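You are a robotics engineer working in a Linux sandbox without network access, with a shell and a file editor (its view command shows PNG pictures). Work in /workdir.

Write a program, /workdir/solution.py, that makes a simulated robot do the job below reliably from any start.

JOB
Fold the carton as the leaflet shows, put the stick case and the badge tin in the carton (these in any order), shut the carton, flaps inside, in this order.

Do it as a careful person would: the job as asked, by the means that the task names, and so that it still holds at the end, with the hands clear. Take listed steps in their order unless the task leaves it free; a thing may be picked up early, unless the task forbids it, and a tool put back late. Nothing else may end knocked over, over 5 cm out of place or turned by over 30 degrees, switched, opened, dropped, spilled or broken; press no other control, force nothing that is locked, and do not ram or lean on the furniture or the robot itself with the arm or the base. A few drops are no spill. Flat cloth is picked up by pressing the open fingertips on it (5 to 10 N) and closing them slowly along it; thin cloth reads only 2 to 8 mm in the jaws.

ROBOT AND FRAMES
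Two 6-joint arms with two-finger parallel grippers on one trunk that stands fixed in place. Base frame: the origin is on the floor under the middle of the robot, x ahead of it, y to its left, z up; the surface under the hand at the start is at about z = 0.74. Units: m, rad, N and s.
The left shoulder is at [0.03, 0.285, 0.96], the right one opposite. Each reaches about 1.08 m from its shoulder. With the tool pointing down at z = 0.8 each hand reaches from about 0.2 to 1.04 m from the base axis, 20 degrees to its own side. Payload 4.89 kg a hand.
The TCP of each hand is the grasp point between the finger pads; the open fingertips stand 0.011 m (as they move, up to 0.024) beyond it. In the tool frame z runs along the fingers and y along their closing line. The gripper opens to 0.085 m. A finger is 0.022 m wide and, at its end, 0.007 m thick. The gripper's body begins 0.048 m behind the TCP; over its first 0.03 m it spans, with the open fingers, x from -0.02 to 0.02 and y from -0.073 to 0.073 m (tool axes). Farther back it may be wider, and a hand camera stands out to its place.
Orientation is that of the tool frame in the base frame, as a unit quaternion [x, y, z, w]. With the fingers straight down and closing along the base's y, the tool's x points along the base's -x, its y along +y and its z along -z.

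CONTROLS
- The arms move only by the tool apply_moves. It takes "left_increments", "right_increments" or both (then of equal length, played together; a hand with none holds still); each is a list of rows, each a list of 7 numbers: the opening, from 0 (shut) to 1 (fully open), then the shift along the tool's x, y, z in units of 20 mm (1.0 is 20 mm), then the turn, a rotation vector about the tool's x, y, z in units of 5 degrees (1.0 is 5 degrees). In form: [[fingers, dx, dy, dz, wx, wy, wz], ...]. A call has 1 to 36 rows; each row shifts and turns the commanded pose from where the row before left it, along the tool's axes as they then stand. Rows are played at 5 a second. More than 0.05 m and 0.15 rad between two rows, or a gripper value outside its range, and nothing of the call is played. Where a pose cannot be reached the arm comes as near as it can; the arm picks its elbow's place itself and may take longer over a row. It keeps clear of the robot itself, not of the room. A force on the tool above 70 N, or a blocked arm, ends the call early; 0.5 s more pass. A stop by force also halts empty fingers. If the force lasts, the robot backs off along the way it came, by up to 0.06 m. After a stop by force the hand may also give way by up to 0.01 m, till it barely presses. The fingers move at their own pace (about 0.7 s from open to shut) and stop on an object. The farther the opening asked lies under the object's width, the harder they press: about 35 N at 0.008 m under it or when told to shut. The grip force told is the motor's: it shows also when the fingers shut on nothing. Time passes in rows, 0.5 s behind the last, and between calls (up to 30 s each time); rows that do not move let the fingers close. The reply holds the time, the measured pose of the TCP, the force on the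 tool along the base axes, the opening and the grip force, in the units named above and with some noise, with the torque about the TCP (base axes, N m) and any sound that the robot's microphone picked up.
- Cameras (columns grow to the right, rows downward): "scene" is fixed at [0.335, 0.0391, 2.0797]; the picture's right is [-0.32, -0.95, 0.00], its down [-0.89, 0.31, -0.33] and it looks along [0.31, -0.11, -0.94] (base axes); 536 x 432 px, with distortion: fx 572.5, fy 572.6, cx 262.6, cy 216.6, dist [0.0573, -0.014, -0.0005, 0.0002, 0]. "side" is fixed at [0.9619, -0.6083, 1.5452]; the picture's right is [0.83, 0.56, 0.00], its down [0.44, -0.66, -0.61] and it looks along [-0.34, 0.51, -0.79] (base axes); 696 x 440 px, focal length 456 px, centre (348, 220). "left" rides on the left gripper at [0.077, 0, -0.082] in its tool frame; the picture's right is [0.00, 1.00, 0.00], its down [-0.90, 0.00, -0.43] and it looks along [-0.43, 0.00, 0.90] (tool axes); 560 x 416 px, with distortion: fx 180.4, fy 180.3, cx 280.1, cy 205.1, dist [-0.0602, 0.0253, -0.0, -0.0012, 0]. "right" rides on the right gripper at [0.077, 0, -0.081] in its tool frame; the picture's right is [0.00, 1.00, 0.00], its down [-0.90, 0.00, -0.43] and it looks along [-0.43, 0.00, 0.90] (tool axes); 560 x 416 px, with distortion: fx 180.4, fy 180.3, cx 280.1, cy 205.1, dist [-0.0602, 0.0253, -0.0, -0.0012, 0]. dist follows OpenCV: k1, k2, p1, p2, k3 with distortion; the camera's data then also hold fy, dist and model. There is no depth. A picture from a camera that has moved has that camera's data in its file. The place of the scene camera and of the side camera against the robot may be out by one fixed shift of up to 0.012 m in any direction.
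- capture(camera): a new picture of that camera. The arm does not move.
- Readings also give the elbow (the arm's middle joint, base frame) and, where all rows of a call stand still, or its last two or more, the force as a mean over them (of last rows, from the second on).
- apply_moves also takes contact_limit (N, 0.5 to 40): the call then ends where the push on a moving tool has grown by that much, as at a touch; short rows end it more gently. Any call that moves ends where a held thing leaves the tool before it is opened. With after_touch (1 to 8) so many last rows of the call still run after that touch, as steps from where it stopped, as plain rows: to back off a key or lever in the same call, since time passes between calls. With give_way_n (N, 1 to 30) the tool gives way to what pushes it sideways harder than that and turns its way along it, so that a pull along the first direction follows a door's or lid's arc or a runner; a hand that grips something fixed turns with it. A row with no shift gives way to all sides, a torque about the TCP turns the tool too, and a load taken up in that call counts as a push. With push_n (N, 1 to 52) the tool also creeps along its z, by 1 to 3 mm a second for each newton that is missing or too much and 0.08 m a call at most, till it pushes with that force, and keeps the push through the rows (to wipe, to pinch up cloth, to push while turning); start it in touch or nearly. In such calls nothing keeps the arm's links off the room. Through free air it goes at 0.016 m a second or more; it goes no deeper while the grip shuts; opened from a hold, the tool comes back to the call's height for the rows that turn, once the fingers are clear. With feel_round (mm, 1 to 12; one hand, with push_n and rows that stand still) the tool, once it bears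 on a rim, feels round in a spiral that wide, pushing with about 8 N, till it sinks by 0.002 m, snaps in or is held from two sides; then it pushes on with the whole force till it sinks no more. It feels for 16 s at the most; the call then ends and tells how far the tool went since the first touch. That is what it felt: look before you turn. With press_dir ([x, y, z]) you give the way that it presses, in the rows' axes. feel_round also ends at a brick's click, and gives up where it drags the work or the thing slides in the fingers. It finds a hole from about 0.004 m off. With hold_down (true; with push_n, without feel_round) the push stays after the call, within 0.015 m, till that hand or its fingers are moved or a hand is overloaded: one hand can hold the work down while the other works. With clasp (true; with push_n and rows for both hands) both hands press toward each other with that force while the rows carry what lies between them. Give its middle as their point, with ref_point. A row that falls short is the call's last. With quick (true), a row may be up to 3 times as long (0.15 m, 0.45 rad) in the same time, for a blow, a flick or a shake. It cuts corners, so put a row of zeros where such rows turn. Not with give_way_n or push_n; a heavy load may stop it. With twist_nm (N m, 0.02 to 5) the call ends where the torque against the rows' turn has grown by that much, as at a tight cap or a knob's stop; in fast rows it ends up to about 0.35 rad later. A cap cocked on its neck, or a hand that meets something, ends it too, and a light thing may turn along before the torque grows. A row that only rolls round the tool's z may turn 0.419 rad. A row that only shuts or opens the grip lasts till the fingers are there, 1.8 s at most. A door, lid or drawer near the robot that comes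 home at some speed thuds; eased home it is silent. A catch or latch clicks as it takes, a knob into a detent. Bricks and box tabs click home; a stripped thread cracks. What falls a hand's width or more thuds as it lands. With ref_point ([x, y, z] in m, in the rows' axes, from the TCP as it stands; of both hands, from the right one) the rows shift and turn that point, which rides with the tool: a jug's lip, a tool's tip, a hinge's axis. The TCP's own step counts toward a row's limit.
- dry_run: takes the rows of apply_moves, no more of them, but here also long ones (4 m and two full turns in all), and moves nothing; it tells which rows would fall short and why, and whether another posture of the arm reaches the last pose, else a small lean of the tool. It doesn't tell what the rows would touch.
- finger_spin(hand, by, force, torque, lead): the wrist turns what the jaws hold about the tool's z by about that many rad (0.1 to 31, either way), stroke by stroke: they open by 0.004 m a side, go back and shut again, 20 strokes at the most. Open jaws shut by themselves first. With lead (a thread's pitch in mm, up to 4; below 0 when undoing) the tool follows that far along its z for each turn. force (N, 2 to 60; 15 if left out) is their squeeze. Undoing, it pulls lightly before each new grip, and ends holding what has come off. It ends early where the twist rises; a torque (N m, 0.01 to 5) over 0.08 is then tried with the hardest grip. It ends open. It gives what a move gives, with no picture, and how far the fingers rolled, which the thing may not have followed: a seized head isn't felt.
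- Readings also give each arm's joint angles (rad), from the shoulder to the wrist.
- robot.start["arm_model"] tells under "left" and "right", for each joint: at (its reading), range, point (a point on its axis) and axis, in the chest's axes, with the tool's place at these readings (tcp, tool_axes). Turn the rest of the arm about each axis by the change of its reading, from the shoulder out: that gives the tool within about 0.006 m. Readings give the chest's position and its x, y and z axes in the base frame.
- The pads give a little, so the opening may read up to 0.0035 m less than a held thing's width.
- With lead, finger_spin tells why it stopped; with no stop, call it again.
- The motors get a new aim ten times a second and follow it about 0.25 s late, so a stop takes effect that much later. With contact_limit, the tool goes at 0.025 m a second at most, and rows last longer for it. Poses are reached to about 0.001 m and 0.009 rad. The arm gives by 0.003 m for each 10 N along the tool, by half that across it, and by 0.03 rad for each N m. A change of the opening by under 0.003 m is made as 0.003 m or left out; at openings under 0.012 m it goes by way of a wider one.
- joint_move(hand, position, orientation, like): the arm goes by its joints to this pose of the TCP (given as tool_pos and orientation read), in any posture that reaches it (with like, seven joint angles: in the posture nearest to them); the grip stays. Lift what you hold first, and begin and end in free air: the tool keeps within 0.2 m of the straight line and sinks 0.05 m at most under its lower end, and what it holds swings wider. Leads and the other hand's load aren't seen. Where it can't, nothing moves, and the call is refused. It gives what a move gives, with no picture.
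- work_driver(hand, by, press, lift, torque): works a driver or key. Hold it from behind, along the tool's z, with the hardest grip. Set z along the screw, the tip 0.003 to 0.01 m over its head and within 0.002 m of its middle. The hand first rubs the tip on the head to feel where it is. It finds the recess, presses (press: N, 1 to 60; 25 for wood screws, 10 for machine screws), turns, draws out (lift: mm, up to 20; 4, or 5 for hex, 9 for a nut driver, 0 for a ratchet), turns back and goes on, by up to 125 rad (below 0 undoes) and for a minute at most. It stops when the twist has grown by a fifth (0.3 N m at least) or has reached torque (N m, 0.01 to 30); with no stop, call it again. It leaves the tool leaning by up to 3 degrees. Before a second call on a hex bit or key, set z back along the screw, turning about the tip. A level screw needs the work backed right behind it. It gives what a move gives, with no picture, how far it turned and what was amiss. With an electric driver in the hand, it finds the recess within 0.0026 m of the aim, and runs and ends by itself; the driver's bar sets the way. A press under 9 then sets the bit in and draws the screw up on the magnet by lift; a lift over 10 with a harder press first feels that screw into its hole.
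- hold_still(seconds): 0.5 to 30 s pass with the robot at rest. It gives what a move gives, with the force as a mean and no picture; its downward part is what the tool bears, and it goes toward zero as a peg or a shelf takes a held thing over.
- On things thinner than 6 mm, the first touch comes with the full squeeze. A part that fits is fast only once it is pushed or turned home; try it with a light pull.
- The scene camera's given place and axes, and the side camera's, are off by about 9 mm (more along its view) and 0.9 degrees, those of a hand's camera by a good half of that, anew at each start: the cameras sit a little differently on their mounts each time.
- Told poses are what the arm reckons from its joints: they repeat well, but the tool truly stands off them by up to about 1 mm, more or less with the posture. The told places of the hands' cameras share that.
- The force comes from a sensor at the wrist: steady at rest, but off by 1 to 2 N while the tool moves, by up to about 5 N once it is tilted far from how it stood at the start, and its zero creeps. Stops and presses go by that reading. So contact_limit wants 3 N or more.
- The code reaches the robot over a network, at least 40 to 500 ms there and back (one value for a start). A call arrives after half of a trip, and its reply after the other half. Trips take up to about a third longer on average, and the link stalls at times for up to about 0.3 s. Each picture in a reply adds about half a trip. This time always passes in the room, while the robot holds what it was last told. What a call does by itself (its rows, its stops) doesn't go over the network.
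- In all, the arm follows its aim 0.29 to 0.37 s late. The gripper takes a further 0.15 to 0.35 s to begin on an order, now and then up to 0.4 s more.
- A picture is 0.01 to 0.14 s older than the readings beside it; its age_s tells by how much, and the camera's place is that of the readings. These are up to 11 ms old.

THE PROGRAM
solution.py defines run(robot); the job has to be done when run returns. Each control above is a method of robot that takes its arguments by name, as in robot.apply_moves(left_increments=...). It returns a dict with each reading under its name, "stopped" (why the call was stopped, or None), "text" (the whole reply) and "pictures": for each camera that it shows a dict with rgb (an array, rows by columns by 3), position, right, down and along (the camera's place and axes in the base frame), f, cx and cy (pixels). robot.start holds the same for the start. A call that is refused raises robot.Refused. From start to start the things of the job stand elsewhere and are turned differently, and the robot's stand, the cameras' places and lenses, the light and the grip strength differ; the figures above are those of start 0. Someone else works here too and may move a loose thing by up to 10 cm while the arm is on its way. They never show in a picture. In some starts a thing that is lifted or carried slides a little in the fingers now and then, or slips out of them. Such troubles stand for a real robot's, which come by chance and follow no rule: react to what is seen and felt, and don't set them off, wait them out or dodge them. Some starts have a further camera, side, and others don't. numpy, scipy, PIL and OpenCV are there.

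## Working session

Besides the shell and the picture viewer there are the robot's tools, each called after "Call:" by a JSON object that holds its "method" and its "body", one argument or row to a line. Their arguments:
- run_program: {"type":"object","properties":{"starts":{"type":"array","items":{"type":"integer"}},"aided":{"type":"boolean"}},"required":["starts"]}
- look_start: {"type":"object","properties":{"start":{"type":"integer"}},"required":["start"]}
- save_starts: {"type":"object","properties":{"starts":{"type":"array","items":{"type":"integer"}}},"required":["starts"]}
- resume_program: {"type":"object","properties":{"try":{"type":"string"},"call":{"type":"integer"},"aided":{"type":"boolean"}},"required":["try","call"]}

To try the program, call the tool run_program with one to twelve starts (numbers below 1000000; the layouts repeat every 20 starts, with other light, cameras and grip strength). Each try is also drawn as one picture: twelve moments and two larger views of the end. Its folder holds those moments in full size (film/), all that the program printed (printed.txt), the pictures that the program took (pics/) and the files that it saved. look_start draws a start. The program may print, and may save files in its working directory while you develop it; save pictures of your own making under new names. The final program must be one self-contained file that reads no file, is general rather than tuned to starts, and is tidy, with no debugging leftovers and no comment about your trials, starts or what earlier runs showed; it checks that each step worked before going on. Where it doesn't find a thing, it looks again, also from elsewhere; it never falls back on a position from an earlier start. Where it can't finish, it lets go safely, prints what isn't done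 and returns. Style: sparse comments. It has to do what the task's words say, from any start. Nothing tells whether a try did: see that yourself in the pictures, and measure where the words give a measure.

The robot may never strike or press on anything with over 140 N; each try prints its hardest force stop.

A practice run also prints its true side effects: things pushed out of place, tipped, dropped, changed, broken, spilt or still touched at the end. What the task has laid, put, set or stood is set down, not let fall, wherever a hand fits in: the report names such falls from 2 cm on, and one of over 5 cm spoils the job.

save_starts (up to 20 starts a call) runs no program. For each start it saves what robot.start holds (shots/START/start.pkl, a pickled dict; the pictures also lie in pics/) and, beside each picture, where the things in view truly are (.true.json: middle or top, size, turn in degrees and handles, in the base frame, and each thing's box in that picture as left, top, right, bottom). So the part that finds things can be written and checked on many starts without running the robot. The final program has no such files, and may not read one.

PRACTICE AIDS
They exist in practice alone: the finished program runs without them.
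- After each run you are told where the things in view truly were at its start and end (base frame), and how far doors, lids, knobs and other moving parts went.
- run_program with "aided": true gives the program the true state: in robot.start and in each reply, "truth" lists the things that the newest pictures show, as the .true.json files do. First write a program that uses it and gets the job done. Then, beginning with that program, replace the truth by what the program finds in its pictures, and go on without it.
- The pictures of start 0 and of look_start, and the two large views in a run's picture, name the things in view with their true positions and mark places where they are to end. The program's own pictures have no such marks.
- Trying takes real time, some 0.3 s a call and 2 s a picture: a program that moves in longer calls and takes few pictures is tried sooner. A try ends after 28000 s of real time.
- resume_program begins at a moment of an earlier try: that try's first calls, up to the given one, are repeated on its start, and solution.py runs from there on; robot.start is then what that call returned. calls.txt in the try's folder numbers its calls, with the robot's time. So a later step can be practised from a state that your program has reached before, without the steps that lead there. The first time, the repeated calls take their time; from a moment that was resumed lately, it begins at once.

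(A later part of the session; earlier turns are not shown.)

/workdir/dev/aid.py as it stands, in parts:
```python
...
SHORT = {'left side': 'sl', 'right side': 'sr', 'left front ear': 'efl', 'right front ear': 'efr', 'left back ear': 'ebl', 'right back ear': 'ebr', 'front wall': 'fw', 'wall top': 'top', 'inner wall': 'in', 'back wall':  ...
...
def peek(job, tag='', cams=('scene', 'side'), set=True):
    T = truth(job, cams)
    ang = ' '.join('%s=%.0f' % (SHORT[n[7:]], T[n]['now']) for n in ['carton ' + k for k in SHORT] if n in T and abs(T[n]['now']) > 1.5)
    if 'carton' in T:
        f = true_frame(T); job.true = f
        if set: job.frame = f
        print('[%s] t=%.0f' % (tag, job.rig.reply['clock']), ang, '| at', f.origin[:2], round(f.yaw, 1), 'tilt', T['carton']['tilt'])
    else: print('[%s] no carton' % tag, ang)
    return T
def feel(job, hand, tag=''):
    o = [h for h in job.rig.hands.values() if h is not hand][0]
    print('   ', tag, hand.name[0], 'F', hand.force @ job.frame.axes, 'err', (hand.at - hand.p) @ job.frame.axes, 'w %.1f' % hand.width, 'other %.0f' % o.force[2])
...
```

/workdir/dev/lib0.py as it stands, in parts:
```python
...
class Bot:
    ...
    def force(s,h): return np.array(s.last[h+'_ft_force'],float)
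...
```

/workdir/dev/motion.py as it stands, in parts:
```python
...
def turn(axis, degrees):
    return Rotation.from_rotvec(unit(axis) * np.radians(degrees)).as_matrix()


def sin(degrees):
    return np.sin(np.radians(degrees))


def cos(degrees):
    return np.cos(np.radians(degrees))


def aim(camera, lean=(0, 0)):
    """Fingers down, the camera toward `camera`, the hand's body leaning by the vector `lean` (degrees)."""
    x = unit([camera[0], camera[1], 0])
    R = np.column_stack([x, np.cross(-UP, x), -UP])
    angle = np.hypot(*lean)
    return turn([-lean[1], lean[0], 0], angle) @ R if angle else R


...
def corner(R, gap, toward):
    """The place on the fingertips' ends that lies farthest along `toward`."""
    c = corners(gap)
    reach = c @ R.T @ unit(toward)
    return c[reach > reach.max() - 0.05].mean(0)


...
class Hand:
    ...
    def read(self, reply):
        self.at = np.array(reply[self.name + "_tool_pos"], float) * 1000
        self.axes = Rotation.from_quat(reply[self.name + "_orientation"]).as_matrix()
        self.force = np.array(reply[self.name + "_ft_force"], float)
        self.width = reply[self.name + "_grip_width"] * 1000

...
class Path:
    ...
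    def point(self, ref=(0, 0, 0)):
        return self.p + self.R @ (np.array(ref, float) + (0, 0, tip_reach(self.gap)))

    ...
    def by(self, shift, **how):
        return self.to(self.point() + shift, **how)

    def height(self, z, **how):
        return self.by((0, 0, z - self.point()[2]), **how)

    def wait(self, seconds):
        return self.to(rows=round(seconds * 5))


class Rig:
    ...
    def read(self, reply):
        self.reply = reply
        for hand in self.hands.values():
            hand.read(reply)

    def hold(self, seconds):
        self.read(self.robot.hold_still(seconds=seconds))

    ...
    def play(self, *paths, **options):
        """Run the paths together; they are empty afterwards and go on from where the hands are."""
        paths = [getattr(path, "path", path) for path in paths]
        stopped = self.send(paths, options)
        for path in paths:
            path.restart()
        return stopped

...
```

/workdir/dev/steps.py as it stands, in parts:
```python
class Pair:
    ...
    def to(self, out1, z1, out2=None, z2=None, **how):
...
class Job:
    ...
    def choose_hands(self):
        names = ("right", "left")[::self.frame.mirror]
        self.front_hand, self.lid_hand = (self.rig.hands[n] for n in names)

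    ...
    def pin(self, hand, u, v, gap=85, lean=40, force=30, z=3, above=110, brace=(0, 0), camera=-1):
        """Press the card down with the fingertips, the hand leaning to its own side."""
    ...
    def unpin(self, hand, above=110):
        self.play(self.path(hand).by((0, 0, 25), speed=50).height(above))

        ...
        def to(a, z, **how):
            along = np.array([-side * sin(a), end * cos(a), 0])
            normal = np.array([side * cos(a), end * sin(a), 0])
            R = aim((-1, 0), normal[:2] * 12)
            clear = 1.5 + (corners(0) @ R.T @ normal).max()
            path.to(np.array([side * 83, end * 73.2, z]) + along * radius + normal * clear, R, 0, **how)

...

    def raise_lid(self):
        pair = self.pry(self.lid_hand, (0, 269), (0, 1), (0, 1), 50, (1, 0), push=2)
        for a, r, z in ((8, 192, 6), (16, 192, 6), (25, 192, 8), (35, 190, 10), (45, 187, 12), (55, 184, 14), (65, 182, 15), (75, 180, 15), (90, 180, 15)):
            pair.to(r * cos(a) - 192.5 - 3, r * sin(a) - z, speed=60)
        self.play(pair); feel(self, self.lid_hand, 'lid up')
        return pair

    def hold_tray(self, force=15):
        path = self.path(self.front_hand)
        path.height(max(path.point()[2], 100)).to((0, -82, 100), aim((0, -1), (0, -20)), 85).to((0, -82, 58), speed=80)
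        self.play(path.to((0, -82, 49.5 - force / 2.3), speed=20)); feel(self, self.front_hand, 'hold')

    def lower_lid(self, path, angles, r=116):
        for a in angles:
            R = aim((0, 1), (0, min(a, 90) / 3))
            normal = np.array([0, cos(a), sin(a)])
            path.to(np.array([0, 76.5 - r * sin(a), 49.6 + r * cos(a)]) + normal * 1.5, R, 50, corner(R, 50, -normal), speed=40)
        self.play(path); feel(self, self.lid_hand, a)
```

```bash
cd /workdir && grep -n " 32[1-7]\." runs/031_start3/calls.txt | tr '\n' ';'; python3 - <<'E'
s=open('dev/steps.py').read()
a=s.index('    def raise_lid'); b=s.index('    def hold_tray')
s=s[:a]+'''    def lift_lid(self):
        """Take the lid by its flap and bend the back wall up part of the way."""
        hand = self.lid_hand
        path = self.path(hand)
        path.height(max(path.point()[2], 90)).to((0, 265, 90), aim((-1, 0)), 40).to((0, 265, 18), speed=80)
        self.play(path.to((0, 267, 18), gap=0).wait(1)); feel(self, hand, 'flap')
        for a in range(5, 51, 5):
            path.to((0, 76.5 + 189.5 * cos(a) - 16.5 * sin(a), 1.5 + 189.5 * sin(a) + 16.5 * cos(a)), aim((-1, 0), (0, -max(a - 12, 0))), speed=50)
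        self.play(path); feel(self, hand, 'lifted'); peek(self, 'lifted', set=False)
        self.rig.hold(2)
        for a in range(45, 24, -5):
            path.to((0, 76.5 + 189.5 * cos(a) - 16.5 * sin(a), 1.5 + 189.5 * sin(a) + 16.5 * cos(a)), aim((-1, 0), (0, -max(a - 12, 0))), speed=50)
        self.play(path.to(gap=40).wait(1).by((0, 0, 50)))

    def raise_lid(self):
        path = self.path(self.lid_hand)
        path.height(max(path.point()[2], 160)).to((0, 300, 160), aim((-1, 0), (0, 30)), 0)
        path.to((0, 300, 40), aim((-1, 0), (0, 60)))
        for a in (10, 20, 30, 40, 50, 60, 70, 80, 90):
            R = aim((-1, 0), (0, min(60, 105 - a)))
            normal = np.array([0, sin(a), -cos(a)])
            path.to(np.array([0, 76.5 + 165 * cos(a), 1.5 + 165 * sin(a)]) + normal * 1.5, R, 0, corner(R, 0, -normal), speed=60)
        self.play(path); feel(self, self.lid_hand, 'lid up')
        return path

'''+s[b:]
s=s.replace('''            R = aim((0, 1), (0, min(a, 90) / 3))''','''            R = aim((-1, 0), (0, 15 + a / 6))''').replace("R, 50, corner(R, 50, -normal), speed=40)","R, 0, corner(R, 0, -normal), speed=40)")
open('dev/steps.py','w').write(s)
E
cat > dev/x6.py <<'E'
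def run(robot):
    j=Job(robot); peek(j,'start'); j.choose_hands(); F,L=j.front_hand,j.lid_hand
    if F.force[2]>8: F.p=F.p-(0,0,5)
    j.lift_lid(); peek(j,'rest',set=False)
    path=j.raise_lid(); peek(j,'up',set=False)
    for A in ((10,20,30,40),(50,60),(70,),(75,),(80,),(85,),(90,),(93,)):
        j.lower_lid(path,A); peek(j,'',set=False)
    j.rig.hold(10); j.play(path.by((0,0,10),speed=10).height(130)); peek(j,'released'); j.unpin(F); j.rig.hold(20); peek(j,'end')
E
python3 - <<'E'
a=open('/workdir/dev/aid.py').read()
a=a.replace("""    ang = ' '.join('%s=%.0f' % (SHORT[n[7:]], T[n]['now']) for n in ['carton ' + k for k in SHORT] if n in T and abs(T[n]['now']) > 1.5)""","""    last = job.__dict__.setdefault('last', {})
    new = {n: T[n]['now'] for n in ['carton ' + k for k in SHORT] if n in T and abs(T[n]['now'] - last.get(n, 0)) > 1.2}
    last.update(new)
    ang = ' '.join('%s=%.0f' % (SHORT[n[7:]], a) for n, a in new.items())""")
open('/workdir/dev/aid.py','w').write(a)
E
./mk x6.py; python3 dev/fake.py 3 | grep -v "no carton"
```

```text
142:142 322.2 s apply_moves;143:143 322.3 s capture;144:144 322.4 s capture;145:145 326.3 s apply_moves;146:146 326.4 s capture;147:147 326.5 s capture;[start] t=0  | at [708.2  62.7] 8.0 tilt 0
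calls 15 t 73.0
```

Call:
{"method": "resume_program", "body": {
  "try": "031_start3",
  "call": 145,
  "aided": true
}}

```text
start 3: the program crashed; ended at 362 s after 29 calls; force stops 0; side effects: promo roll is still touched; picture: runs/032_start3/film.png
truly, at the start (base frame, m): carton middle [0.708, 0.063, 0.741], turned 8.0 degrees; stick case middle [0.636, -0.277, 0.748], turned -82.0 degrees; carton inside top [0.708, 0.064, 0.743], turned 8.0 degrees; badge tin middle [0.768, 0.457, 0.748], turned -68.0 degrees; carton lid flap middle [0.668, 0.347, 0.741], turned to 0.0 degrees (shut 90.0, open 0.0); carton lid middle [0.681, 0.257, 0.741], turned to 0.0 degrees (shut 90.0, open 0.0); carton left lid wing middle [0.586, 0.247, 0.741], turned to 0.0 degrees (shut 90.0, open 0.0); carton right lid wing middle [0.775, 0.273, 0.741], turned to 0.0 degrees (shut 90.0, open 0.0); carton inner wall middle [0.729, -0.091, 0.741], turned to 0.0 degrees (shut 90.0, open 0.0); carton left front ear middle [0.618, -0.053, 0.741], turned to -0.0 degrees (shut 90.0, open 0.0); carton wall top middle [0.726, -0.064, 0.741], turned to -0.0 degrees (shut 90.0, open 0.0); carton front wall middle [0.722, -0.037, 0.741], turned to -0.0 degrees (shut 90.0, open 0.0); carton back wall middle [0.694, 0.162, 0.741], turned to -0.0 degrees (shut 90.0, open 0.0); carton left back ear middle [0.59, 0.147, 0.741], turned to 0.0 degrees (shut 90.0, open 0.0); carton right back ear middle [0.799, 0.176, 0.741], turned to 0.0 degrees (shut 90.0, open 0.0); carton right front ear middle [0.827, -0.024, 0.741], turned to -0.0 degrees (shut 90.0, open 0.0)
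truly, at the end (base frame, m): carton middle [0.681, -0.007, 0.742], turned 0.0 degrees; stick case middle [0.636, -0.277, 0.748], turned -82.0 degrees; carton inside top [0.681, -0.005, 0.743], turned 0.0 degrees; badge tin middle [0.768, 0.457, 0.748], turned -68.0 degrees; carton wall top middle [0.681, -0.081, 0.789], turned to 90.3 degrees (shut 90.0, open 0.0); carton front wall middle [0.681, -0.084, 0.766], turned to 89.4 degrees (shut 90.0, open 0.0); carton inner wall middle [0.681, -0.077, 0.766], turned to 88.8 degrees (shut 90.0, open 0.0); carton right side middle [0.763, -0.007, 0.766], turned to 89.3 degrees (shut 90.0, open 0.0); carton left side middle [0.599, -0.007, 0.766], turned to 89.3 degrees (shut 90.0, open 0.0); carton right back ear middle [0.736, 0.071, 0.766], turned to 80.5 degrees (shut 90.0, open 0.0); carton left back ear middle [0.626, 0.07, 0.766], turned to 81.4 degrees (shut 90.0, open 0.0); carton back wall middle [0.681, 0.094, 0.744], turned to 5.4 degrees (shut 90.0, open 0.0); carton lid middle [0.681, 0.172, 0.793], turned to 34.2 degrees (shut 90.0, open 0.0); carton right lid wing middle [0.759, 0.163, 0.809], turned to 86.0 degrees (shut 90.0, open 0.0); carton left lid wing middle [0.6, 0.163, 0.808], turned to 78.0 degrees (shut 90.0, open 0.0); carton lid flap middle [0.681, 0.215, 0.854], turned to 87.4 degrees (shut 90.0, open 0.0)
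truly, parts that move: carton lid flap turns from 90 (shut) to 0 (open) degrees: 0 at the start, 0 to 103.1 on the way, 87.4 at the end; carton lid turns from 90 (shut) to 0 (open) degrees: 0 at the start, 0 to 82 on the way, 34.2 at the end; carton left lid wing turns from 90 (shut) to 0 (open) degrees: 0 at the start, 0 to 78.1 on the way, 78 at the end; carton right lid wing turns from 90 (shut) to 0 (open) degrees: 0 at the start, 0 to 86.1 on the way, 86 at the end; carton inner wall turns from 90 (shut) to 0 (open) degrees: 0 at the start, 0 to 88.8 on the way, 88.8 at the end; carton left front ear turns from 90 (shut) to 0 (open) degrees: -0 at the start, -0 to -0 on the way, -0 at the end; carton wall top turns from 90 (shut) to 0 (open) degrees: -0 at the start, -0 to 90.4 on the way, 90.3 at the end; carton front wall turns from 90 (shut) to 0 (open) degrees: -0 at the start, -0 to 90.5 on the way, 89.4 at the end
[start] t=326 sl=89 sr=89 ebl=81 ebr=80 fw=89 top=90 in=89 flap=103 wl=78 wr=86 | at [680.6  -7.5] 0.2 tilt 0
    flap l F [-0.1 -0.5  0.3] err [-0.2 -0.1 -0.4] w 2.7 other 13
    lifted l F [-0.5  1.7 -1.4] err [ 1.2 -0.1 -0.3] w 2.7 other 13
[lifted] t=335 bw=21 lid=35 flap=70 | at [681.3  -9.1] 0.1 tilt 1
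[rest] t=342 bw=6 lid=14 flap=84 | at [680.8  -8.8] 0.0 tilt 0
    lid up l F [0.3 0.2 0.5] err [ 1.3  0.4 -0.7] w 0.0 other 12
[up] t=352 bw=22 lid=82 | at [680.8  -7.2] 0.0 tilt 3
    40 l F [ 0.1 -0.2  0.7] err [ 1.8  0.3 -0.7] w 0.0 other 12
[] t=356 bw=5 lid=34 flap=87 | at [680.7  -6.9] -0.1 tilt 0
    60 l F [-0.2 -0.2  1.5] err [ 1.7  0.4 -0.7] w 0.0 other 12
[] t=358  | at [680.7  -6.9] -0.1 tilt 0
    CLEAR 6 at row 3/4
    70 l F [-0.1  0.1  1. ] err [ 2.4 -0.5 -0.6] w 0.0 other 13
[] t=360  | at [680.7  -6.9] -0.1 tilt 0
    CLEAR 1 at row 1/2
    75 l F [-0.  -0.6  1.6] err [ 2.  -0.1 -0.8] w 0.0 other 13
[] t=361  | at [680.7  -6.9] -0.1 tilt 0
    CLEAR -3 at row 1/2
    80 l F [-0.3 -0.7  0.9] err [ 1.5 -0.2 -0.8] w 0.0 other 12
[] t=362  | at [680.7  -6.9] -0.1 tilt 0
    CLEAR -5 at row 1/2
Traceback (most recent call last):
  File "solution.py", line 481, in run
    j.lower_lid(path,A); peek(j,'',set=False)
    ~~~~~~~~~~~^^^^^^^^
  File "solution.py", line 398, in lower_lid
    self.play(path); feel(self, self.lid_hand, a)
    ~~~~~~~~~^^^^^^
  File "solution.py", line 175, in play
    stopped = self.send(paths, options)
  File "solution.py", line 466, in checked
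    if min(d) < -4: raise Failed('hands would collide')
                    ^^^^^^^^^^^^^^^^^^^^^^^^^^^^^^^^^^^
<run_path>.Failed: hands would collide
```

```bash
cd /workdir && python3 - <<'E'
s=open('dev/steps.py').read()
a=s.index('    def lift_lid'); b=s.index('    def hold_tray')
s=s[:a]+'''    def raise_back(self, seconds=10):
        """Take the lid by its near wing and stand the back wall up."""
        hand = self.lid_hand
        path = self.path(hand)

        def grip(wall, lid, gap=0, back=0, **how):
            R = aim((0, -1), (0, 50 - lid))
            crease = np.array([-77.5, 76.5 + 48.1 * cos(wall), 1.5 + 48.1 * sin(wall)])
            path.to(crease + turn((1, 0, 0), lid) @ (0, 50, 18) - R[:, 2] * back, R, gap, **how)

        path.height(max(path.point()[2], 90))
        grip(0, 0, 36, 100)
        grip(0, 0, 36, speed=80)
        self.play(path.to(gap=0).wait(1)); feel(self, hand, 'wing')
        for a in range(6, 91, 6):
            grip(a, min(a, 78), speed=40, spin=25)
        self.play(path); feel(self, hand, 'lifted'); peek(self, 'lifted', set=False)
        self.rig.hold(seconds)
        for a in range(84, 53, -6):
            grip(a, min(a, 78), speed=40, spin=25)
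        path.to(gap=36).wait(1)
        grip(54, 54, 36, 100)
        self.play(path)

    def raise_lid(self):
        path = self.path(self.lid_hand)
        path.height(max(path.point()[2], 220)).to((0, 260, 220), aim((-1, 0), (0, 30)), 0)
        path.to((0, 235, 110), aim((-1, 0), (0, 50)))
        for wall, lid, r in ((52, 50, 125), (57, 60, 115), (62, 70, 100), (68, 80, 80), (75, 90, 60), (90, 95, 55)):
            R = aim((-1, 0), (0, 50))
            normal = np.array([0, sin(lid), -cos(lid)])
            path.to(np.array([0, 76.5 + 48 * cos(wall) + r * cos(lid), 1.5 + 48 * sin(wall) + r * sin(lid)]) + normal * 1.5, R, 0, corner(R, 0, -normal), speed=60)
        self.play(path); feel(self, self.lid_hand, 'lid up')
        return path

'''+s[b:]
s=s.replace('''R = aim((-1, 0), (0, 15 + a / 6))''','''R = aim((-1, 0), (0, 50 - a / 4))''').replace("angles, r=116","angles, r=50")
open('dev/steps.py','w').write(s)
E
cat > dev/x6.py <<'E'
def run(robot):
    j=Job(robot); peek(j,'start'); j.choose_hands(); F,L=j.front_hand,j.lid_hand
    j.pin(F,25,0,gap=36,lean=25,force=35); peek(j,'pinned')
    j.raise_back(); peek(j,'rest'); j.unpin(F); j.hold_tray(); peek(j,'held')
    path=j.raise_lid(); peek(j,'up',set=False)
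    for A in ((10,20,30),(40,),(50,),(60,),(70,),(80,),(90,),(100,)):
        j.lower_lid(path,A); peek(j,'',set=False)
    j.rig.hold(10); j.play(path.by((0,0,10),speed=10).height(130)); peek(j,'released'); j.unpin(F); j.rig.hold(20); peek(j,'end')
E
./mk x6.py; python3 dev/fake.py 3 | grep -v "no carton"
```

```text
[start] t=0  | at [708.2  62.7] 8.0 tilt 0
    REACH right 535 [ 0.7 -0.   0.8] [0.3 0.8 1.4 2.2 1.2 3.1]
    REACH right 535 [ 0.7 -0.   0.9] [0.3 0.7 1.3 2.1 1.2 3.1]
calls 20 t 99.40000000000002
```

```bash
cd /workdir; ls; ls dev; cat mk; cat dev/motion.py
```

```text
__pycache__
dev
geo.py
mk
pics
runs
shots
solution.py
start0
summ.py
aid.py
e1.py
e2.py
e3.py
e4.py
e5.py
e6.py
e7.py
e8.py
e9.py
fake.py
kin.py
lib0.py
motion.py
steps.py
vis.py
x1.py
x2.py
x3.py
x4.py
x5.py
x6.py
#!/bin/sh
cd /workdir; cat dev/motion.py $(ls dev/vision.py 2>/dev/null) dev/steps.py dev/aid.py dev/$1 > solution.py; python3 -m py_compile solution.py
import re

import cv2
import numpy as np
from scipy.optimize import least_squares
from scipy.spatial.transform import Rotation

UP = np.array([0.0, 0.0, 1.0])


class Failed(Exception):
    pass


def unit(v):
    v = np.asarray(v, float)
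    return v / np.linalg.norm(v)


def turn(axis, degrees):
    return Rotation.from_rotvec(unit(axis) * np.radians(degrees)).as_matrix()


def sin(degrees):
    return np.sin(np.radians(degrees))


def cos(degrees):
    return np.cos(np.radians(degrees))


def aim(camera, lean=(0, 0)):
    """Fingers down, the camera toward `camera`, the hand's body leaning by the vector `lean` (degrees)."""
    x = unit([camera[0], camera[1], 0])
    R = np.column_stack([x, np.cross(-UP, x), -UP])
    angle = np.hypot(*lean)
    return turn([-lean[1], lean[0], 0], angle) @ R if angle else R


def tip_reach(gap):
    """How far the fingertips stand beyond the TCP at this gap (mm)."""
    return np.sqrt(55.0 ** 2 - (gap / 2 - 6.5) ** 2) - 30.7


def corners(gap):
    """The fingertips' corners in the tool frame, from the middle between the tips (mm)."""
    return np.array([[x, s * (gap / 2 + y), 0] for x in (-11, 11) for s in (-1, 1) for y in (0, 7)])


def corner(R, gap, toward):
    """The place on the fingertips' ends that lies farthest along `toward`."""
    c = corners(gap)
    reach = c @ R.T @ unit(toward)
    return c[reach > reach.max() - 0.05].mean(0)


def angle_between(R, Q):
    return np.degrees(Rotation.from_matrix(R.T @ Q).magnitude())


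def strides(a, b):
    """How many rows it takes from one pose to another."""
    return int(max(np.linalg.norm(b[0] - a[0]) / 48, angle_between(a[1], b[1]) / 8.3)) + 1


def between(a, b, share):
    w = Rotation.from_matrix(a[1].T @ b[1]).as_rotvec()
    return a[0] + (b[0] - a[0]) * share, a[1] @ Rotation.from_rotvec(w * share).as_matrix(), a[2] + (b[2] - a[2]) * share


class Frame:
    """A frame on the table in mm: u away from the robot, v toward the lid; mirrored if the lid is at the right."""

    def __init__(self, origin, yaw, mirror=1):
        self.origin, self.yaw, self.mirror = np.array(origin, float), yaw, mirror
        self.axes = turn(UP, yaw) @ np.diag([1.0, mirror, 1.0])

    def world(self, points):
        return self.origin + np.asarray(points, float) @ self.axes.T

    def local(self, points):
        return (np.asarray(points, float) - self.origin) @ self.axes

    def world_turn(self, R):
        return self.axes @ R @ np.diag([1.0, self.mirror, 1.0])

    def local_turn(self, R):
        return self.axes.T @ R @ np.diag([1.0, self.mirror, 1.0])


BASE = Frame((0, 0, 0), 0)


class Hand:
    """One hand's commanded and measured state (mm, base frame)."""

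    def __init__(self, name, reply):
        self.name = name
        self.read(reply)
        self.p, self.R, self.gap = self.at, self.axes, min(self.width, 85.0)

    def read(self, reply):
        self.at = np.array(reply[self.name + "_tool_pos"], float) * 1000
        self.axes = Rotation.from_quat(reply[self.name + "_orientation"]).as_matrix()
        self.force = np.array(reply[self.name + "_ft_force"], float)
        self.width = reply[self.name + "_grip_width"] * 1000

    def tip(self):
        return self.p + self.R[:, 2] * tip_reach(self.gap)


class Path:
    """Rows of commanded poses for one hand, given by where a place on its fingertips goes in a frame."""

    def __init__(self, hand, frame):
        self.hand, self.frame = hand, frame
        self.restart()

    def restart(self):
        self.rows = []
        self.p, self.R, self.gap = self.frame.local(self.hand.p), self.frame.local_turn(self.hand.R), self.hand.gap

    def point(self, ref=(0, 0, 0)):
        return self.p + self.R @ (np.array(ref, float) + (0, 0, tip_reach(self.gap)))

    def to(self, point=None, R=None, gap=None, ref=(0, 0, 0), speed=150, spin=35, rows=1):
        start, R0, gap0 = self.point(ref), self.R, self.gap
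        point = start if point is None else np.array(point, float)
        R = R0 if R is None else R
        gap = gap0 if gap is None else gap
        w = Rotation.from_matrix(R0.T @ R).as_rotvec()
        n = int(np.ceil(max(rows, np.linalg.norm(point - start) / speed * 5, np.degrees(np.linalg.norm(w)) / spin * 5)))
        for k in np.arange(1, n + 1) / n:
            self.R = R0 @ Rotation.from_rotvec(w * k).as_matrix()
            self.gap = gap0 + (gap - gap0) * k
            self.p = start + (point - start) * k - self.R @ (np.array(ref, float) + (0, 0, tip_reach(self.gap)))
            self.rows.append((self.frame.world(self.p), self.frame.world_turn(self.R), self.gap))
        return self

    def by(self, shift, **how):
        return self.to(self.point() + shift, **how)

    def height(self, z, **how):
        return self.by((0, 0, z - self.point()[2]), **how)

    def wait(self, seconds):
        return self.to(rows=round(seconds * 5))


class Rig:
    def __init__(self, robot):
        self.robot = robot
        self.hands = {name: Hand(name, robot.start) for name in ("left", "right")}

    def read(self, reply):
        self.reply = reply
        for hand in self.hands.values():
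            hand.read(reply)

    def hold(self, seconds):
        self.read(self.robot.hold_still(seconds=seconds))

    @staticmethod
    def increments(hand, rows):
        p, R, out = hand.p, hand.R, []
        for q, Q, gap in rows:
            w = np.degrees(Rotation.from_matrix(R.T @ Q).as_rotvec())
            out.append([float(v) for v in (np.clip(gap / 85, 0, 1), *(R.T @ (q - p) / 20), *(w / 5))])
            p, R = q, Q
        return out

    def play(self, *paths, **options):
        """Run the paths together; they are empty afterwards and go on from where the hands are."""
        paths = [getattr(path, "path", path) for path in paths]
        stopped = self.send(paths, options)
        for path in paths:
            path.restart()
        return stopped

    def send(self, paths, options):
        n = max(len(path.rows) for path in paths)
        todo = {path.hand: path.rows + path.rows[-1:] * (n - len(path.rows)) for path in paths if path.rows}
        while n:
            steps = max(strides((hand.p, hand.R), rows[0]) for hand, rows in todo.items())
            for hand, rows in todo.items():
                rows[:1] = [between((hand.p, hand.R, rows[0][2]), rows[0], (k + 1) / steps) for k in range(steps)]
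            n += steps - 1
            self.read(self.robot.apply_moves(**{h.name + "_increments": self.increments(h, r[:36]) for h, r in todo.items()}, **options))
            stopped = self.reply["stopped"]
            row = re.search(r"row (\d+)", stopped or "row 36")
            row = min(int(row.group(1)) if row else 1, n)
            for hand in self.hands.values():
                if stopped:
                    todo.setdefault(hand, [(hand.p, hand.R, hand.gap)] * n)
                    hand.p, hand.R, hand.gap = hand.at, hand.axes, todo[hand][row - 1][2]
                elif hand in todo:
                    hand.p, hand.R, hand.gap = todo[hand][row - 1]
            # A stop also comes when fingers that only pressed on the card leave it.
            if stopped and "held thing" not in stopped:
                print("STOP", stopped[:70])
                return stopped
            row -= bool(stopped)
            n -= row
            todo = {hand: rows[row:] for hand, rows in todo.items()}
        for hand in todo:
            if np.linalg.norm(hand.at - hand.p) > 3 + np.linalg.norm(hand.force):
                print("SHORT", hand.name, hand.at - hand.p, hand.force)
                hand.p, hand.R = hand.at, hand.axes
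                return "short"
        return None
```

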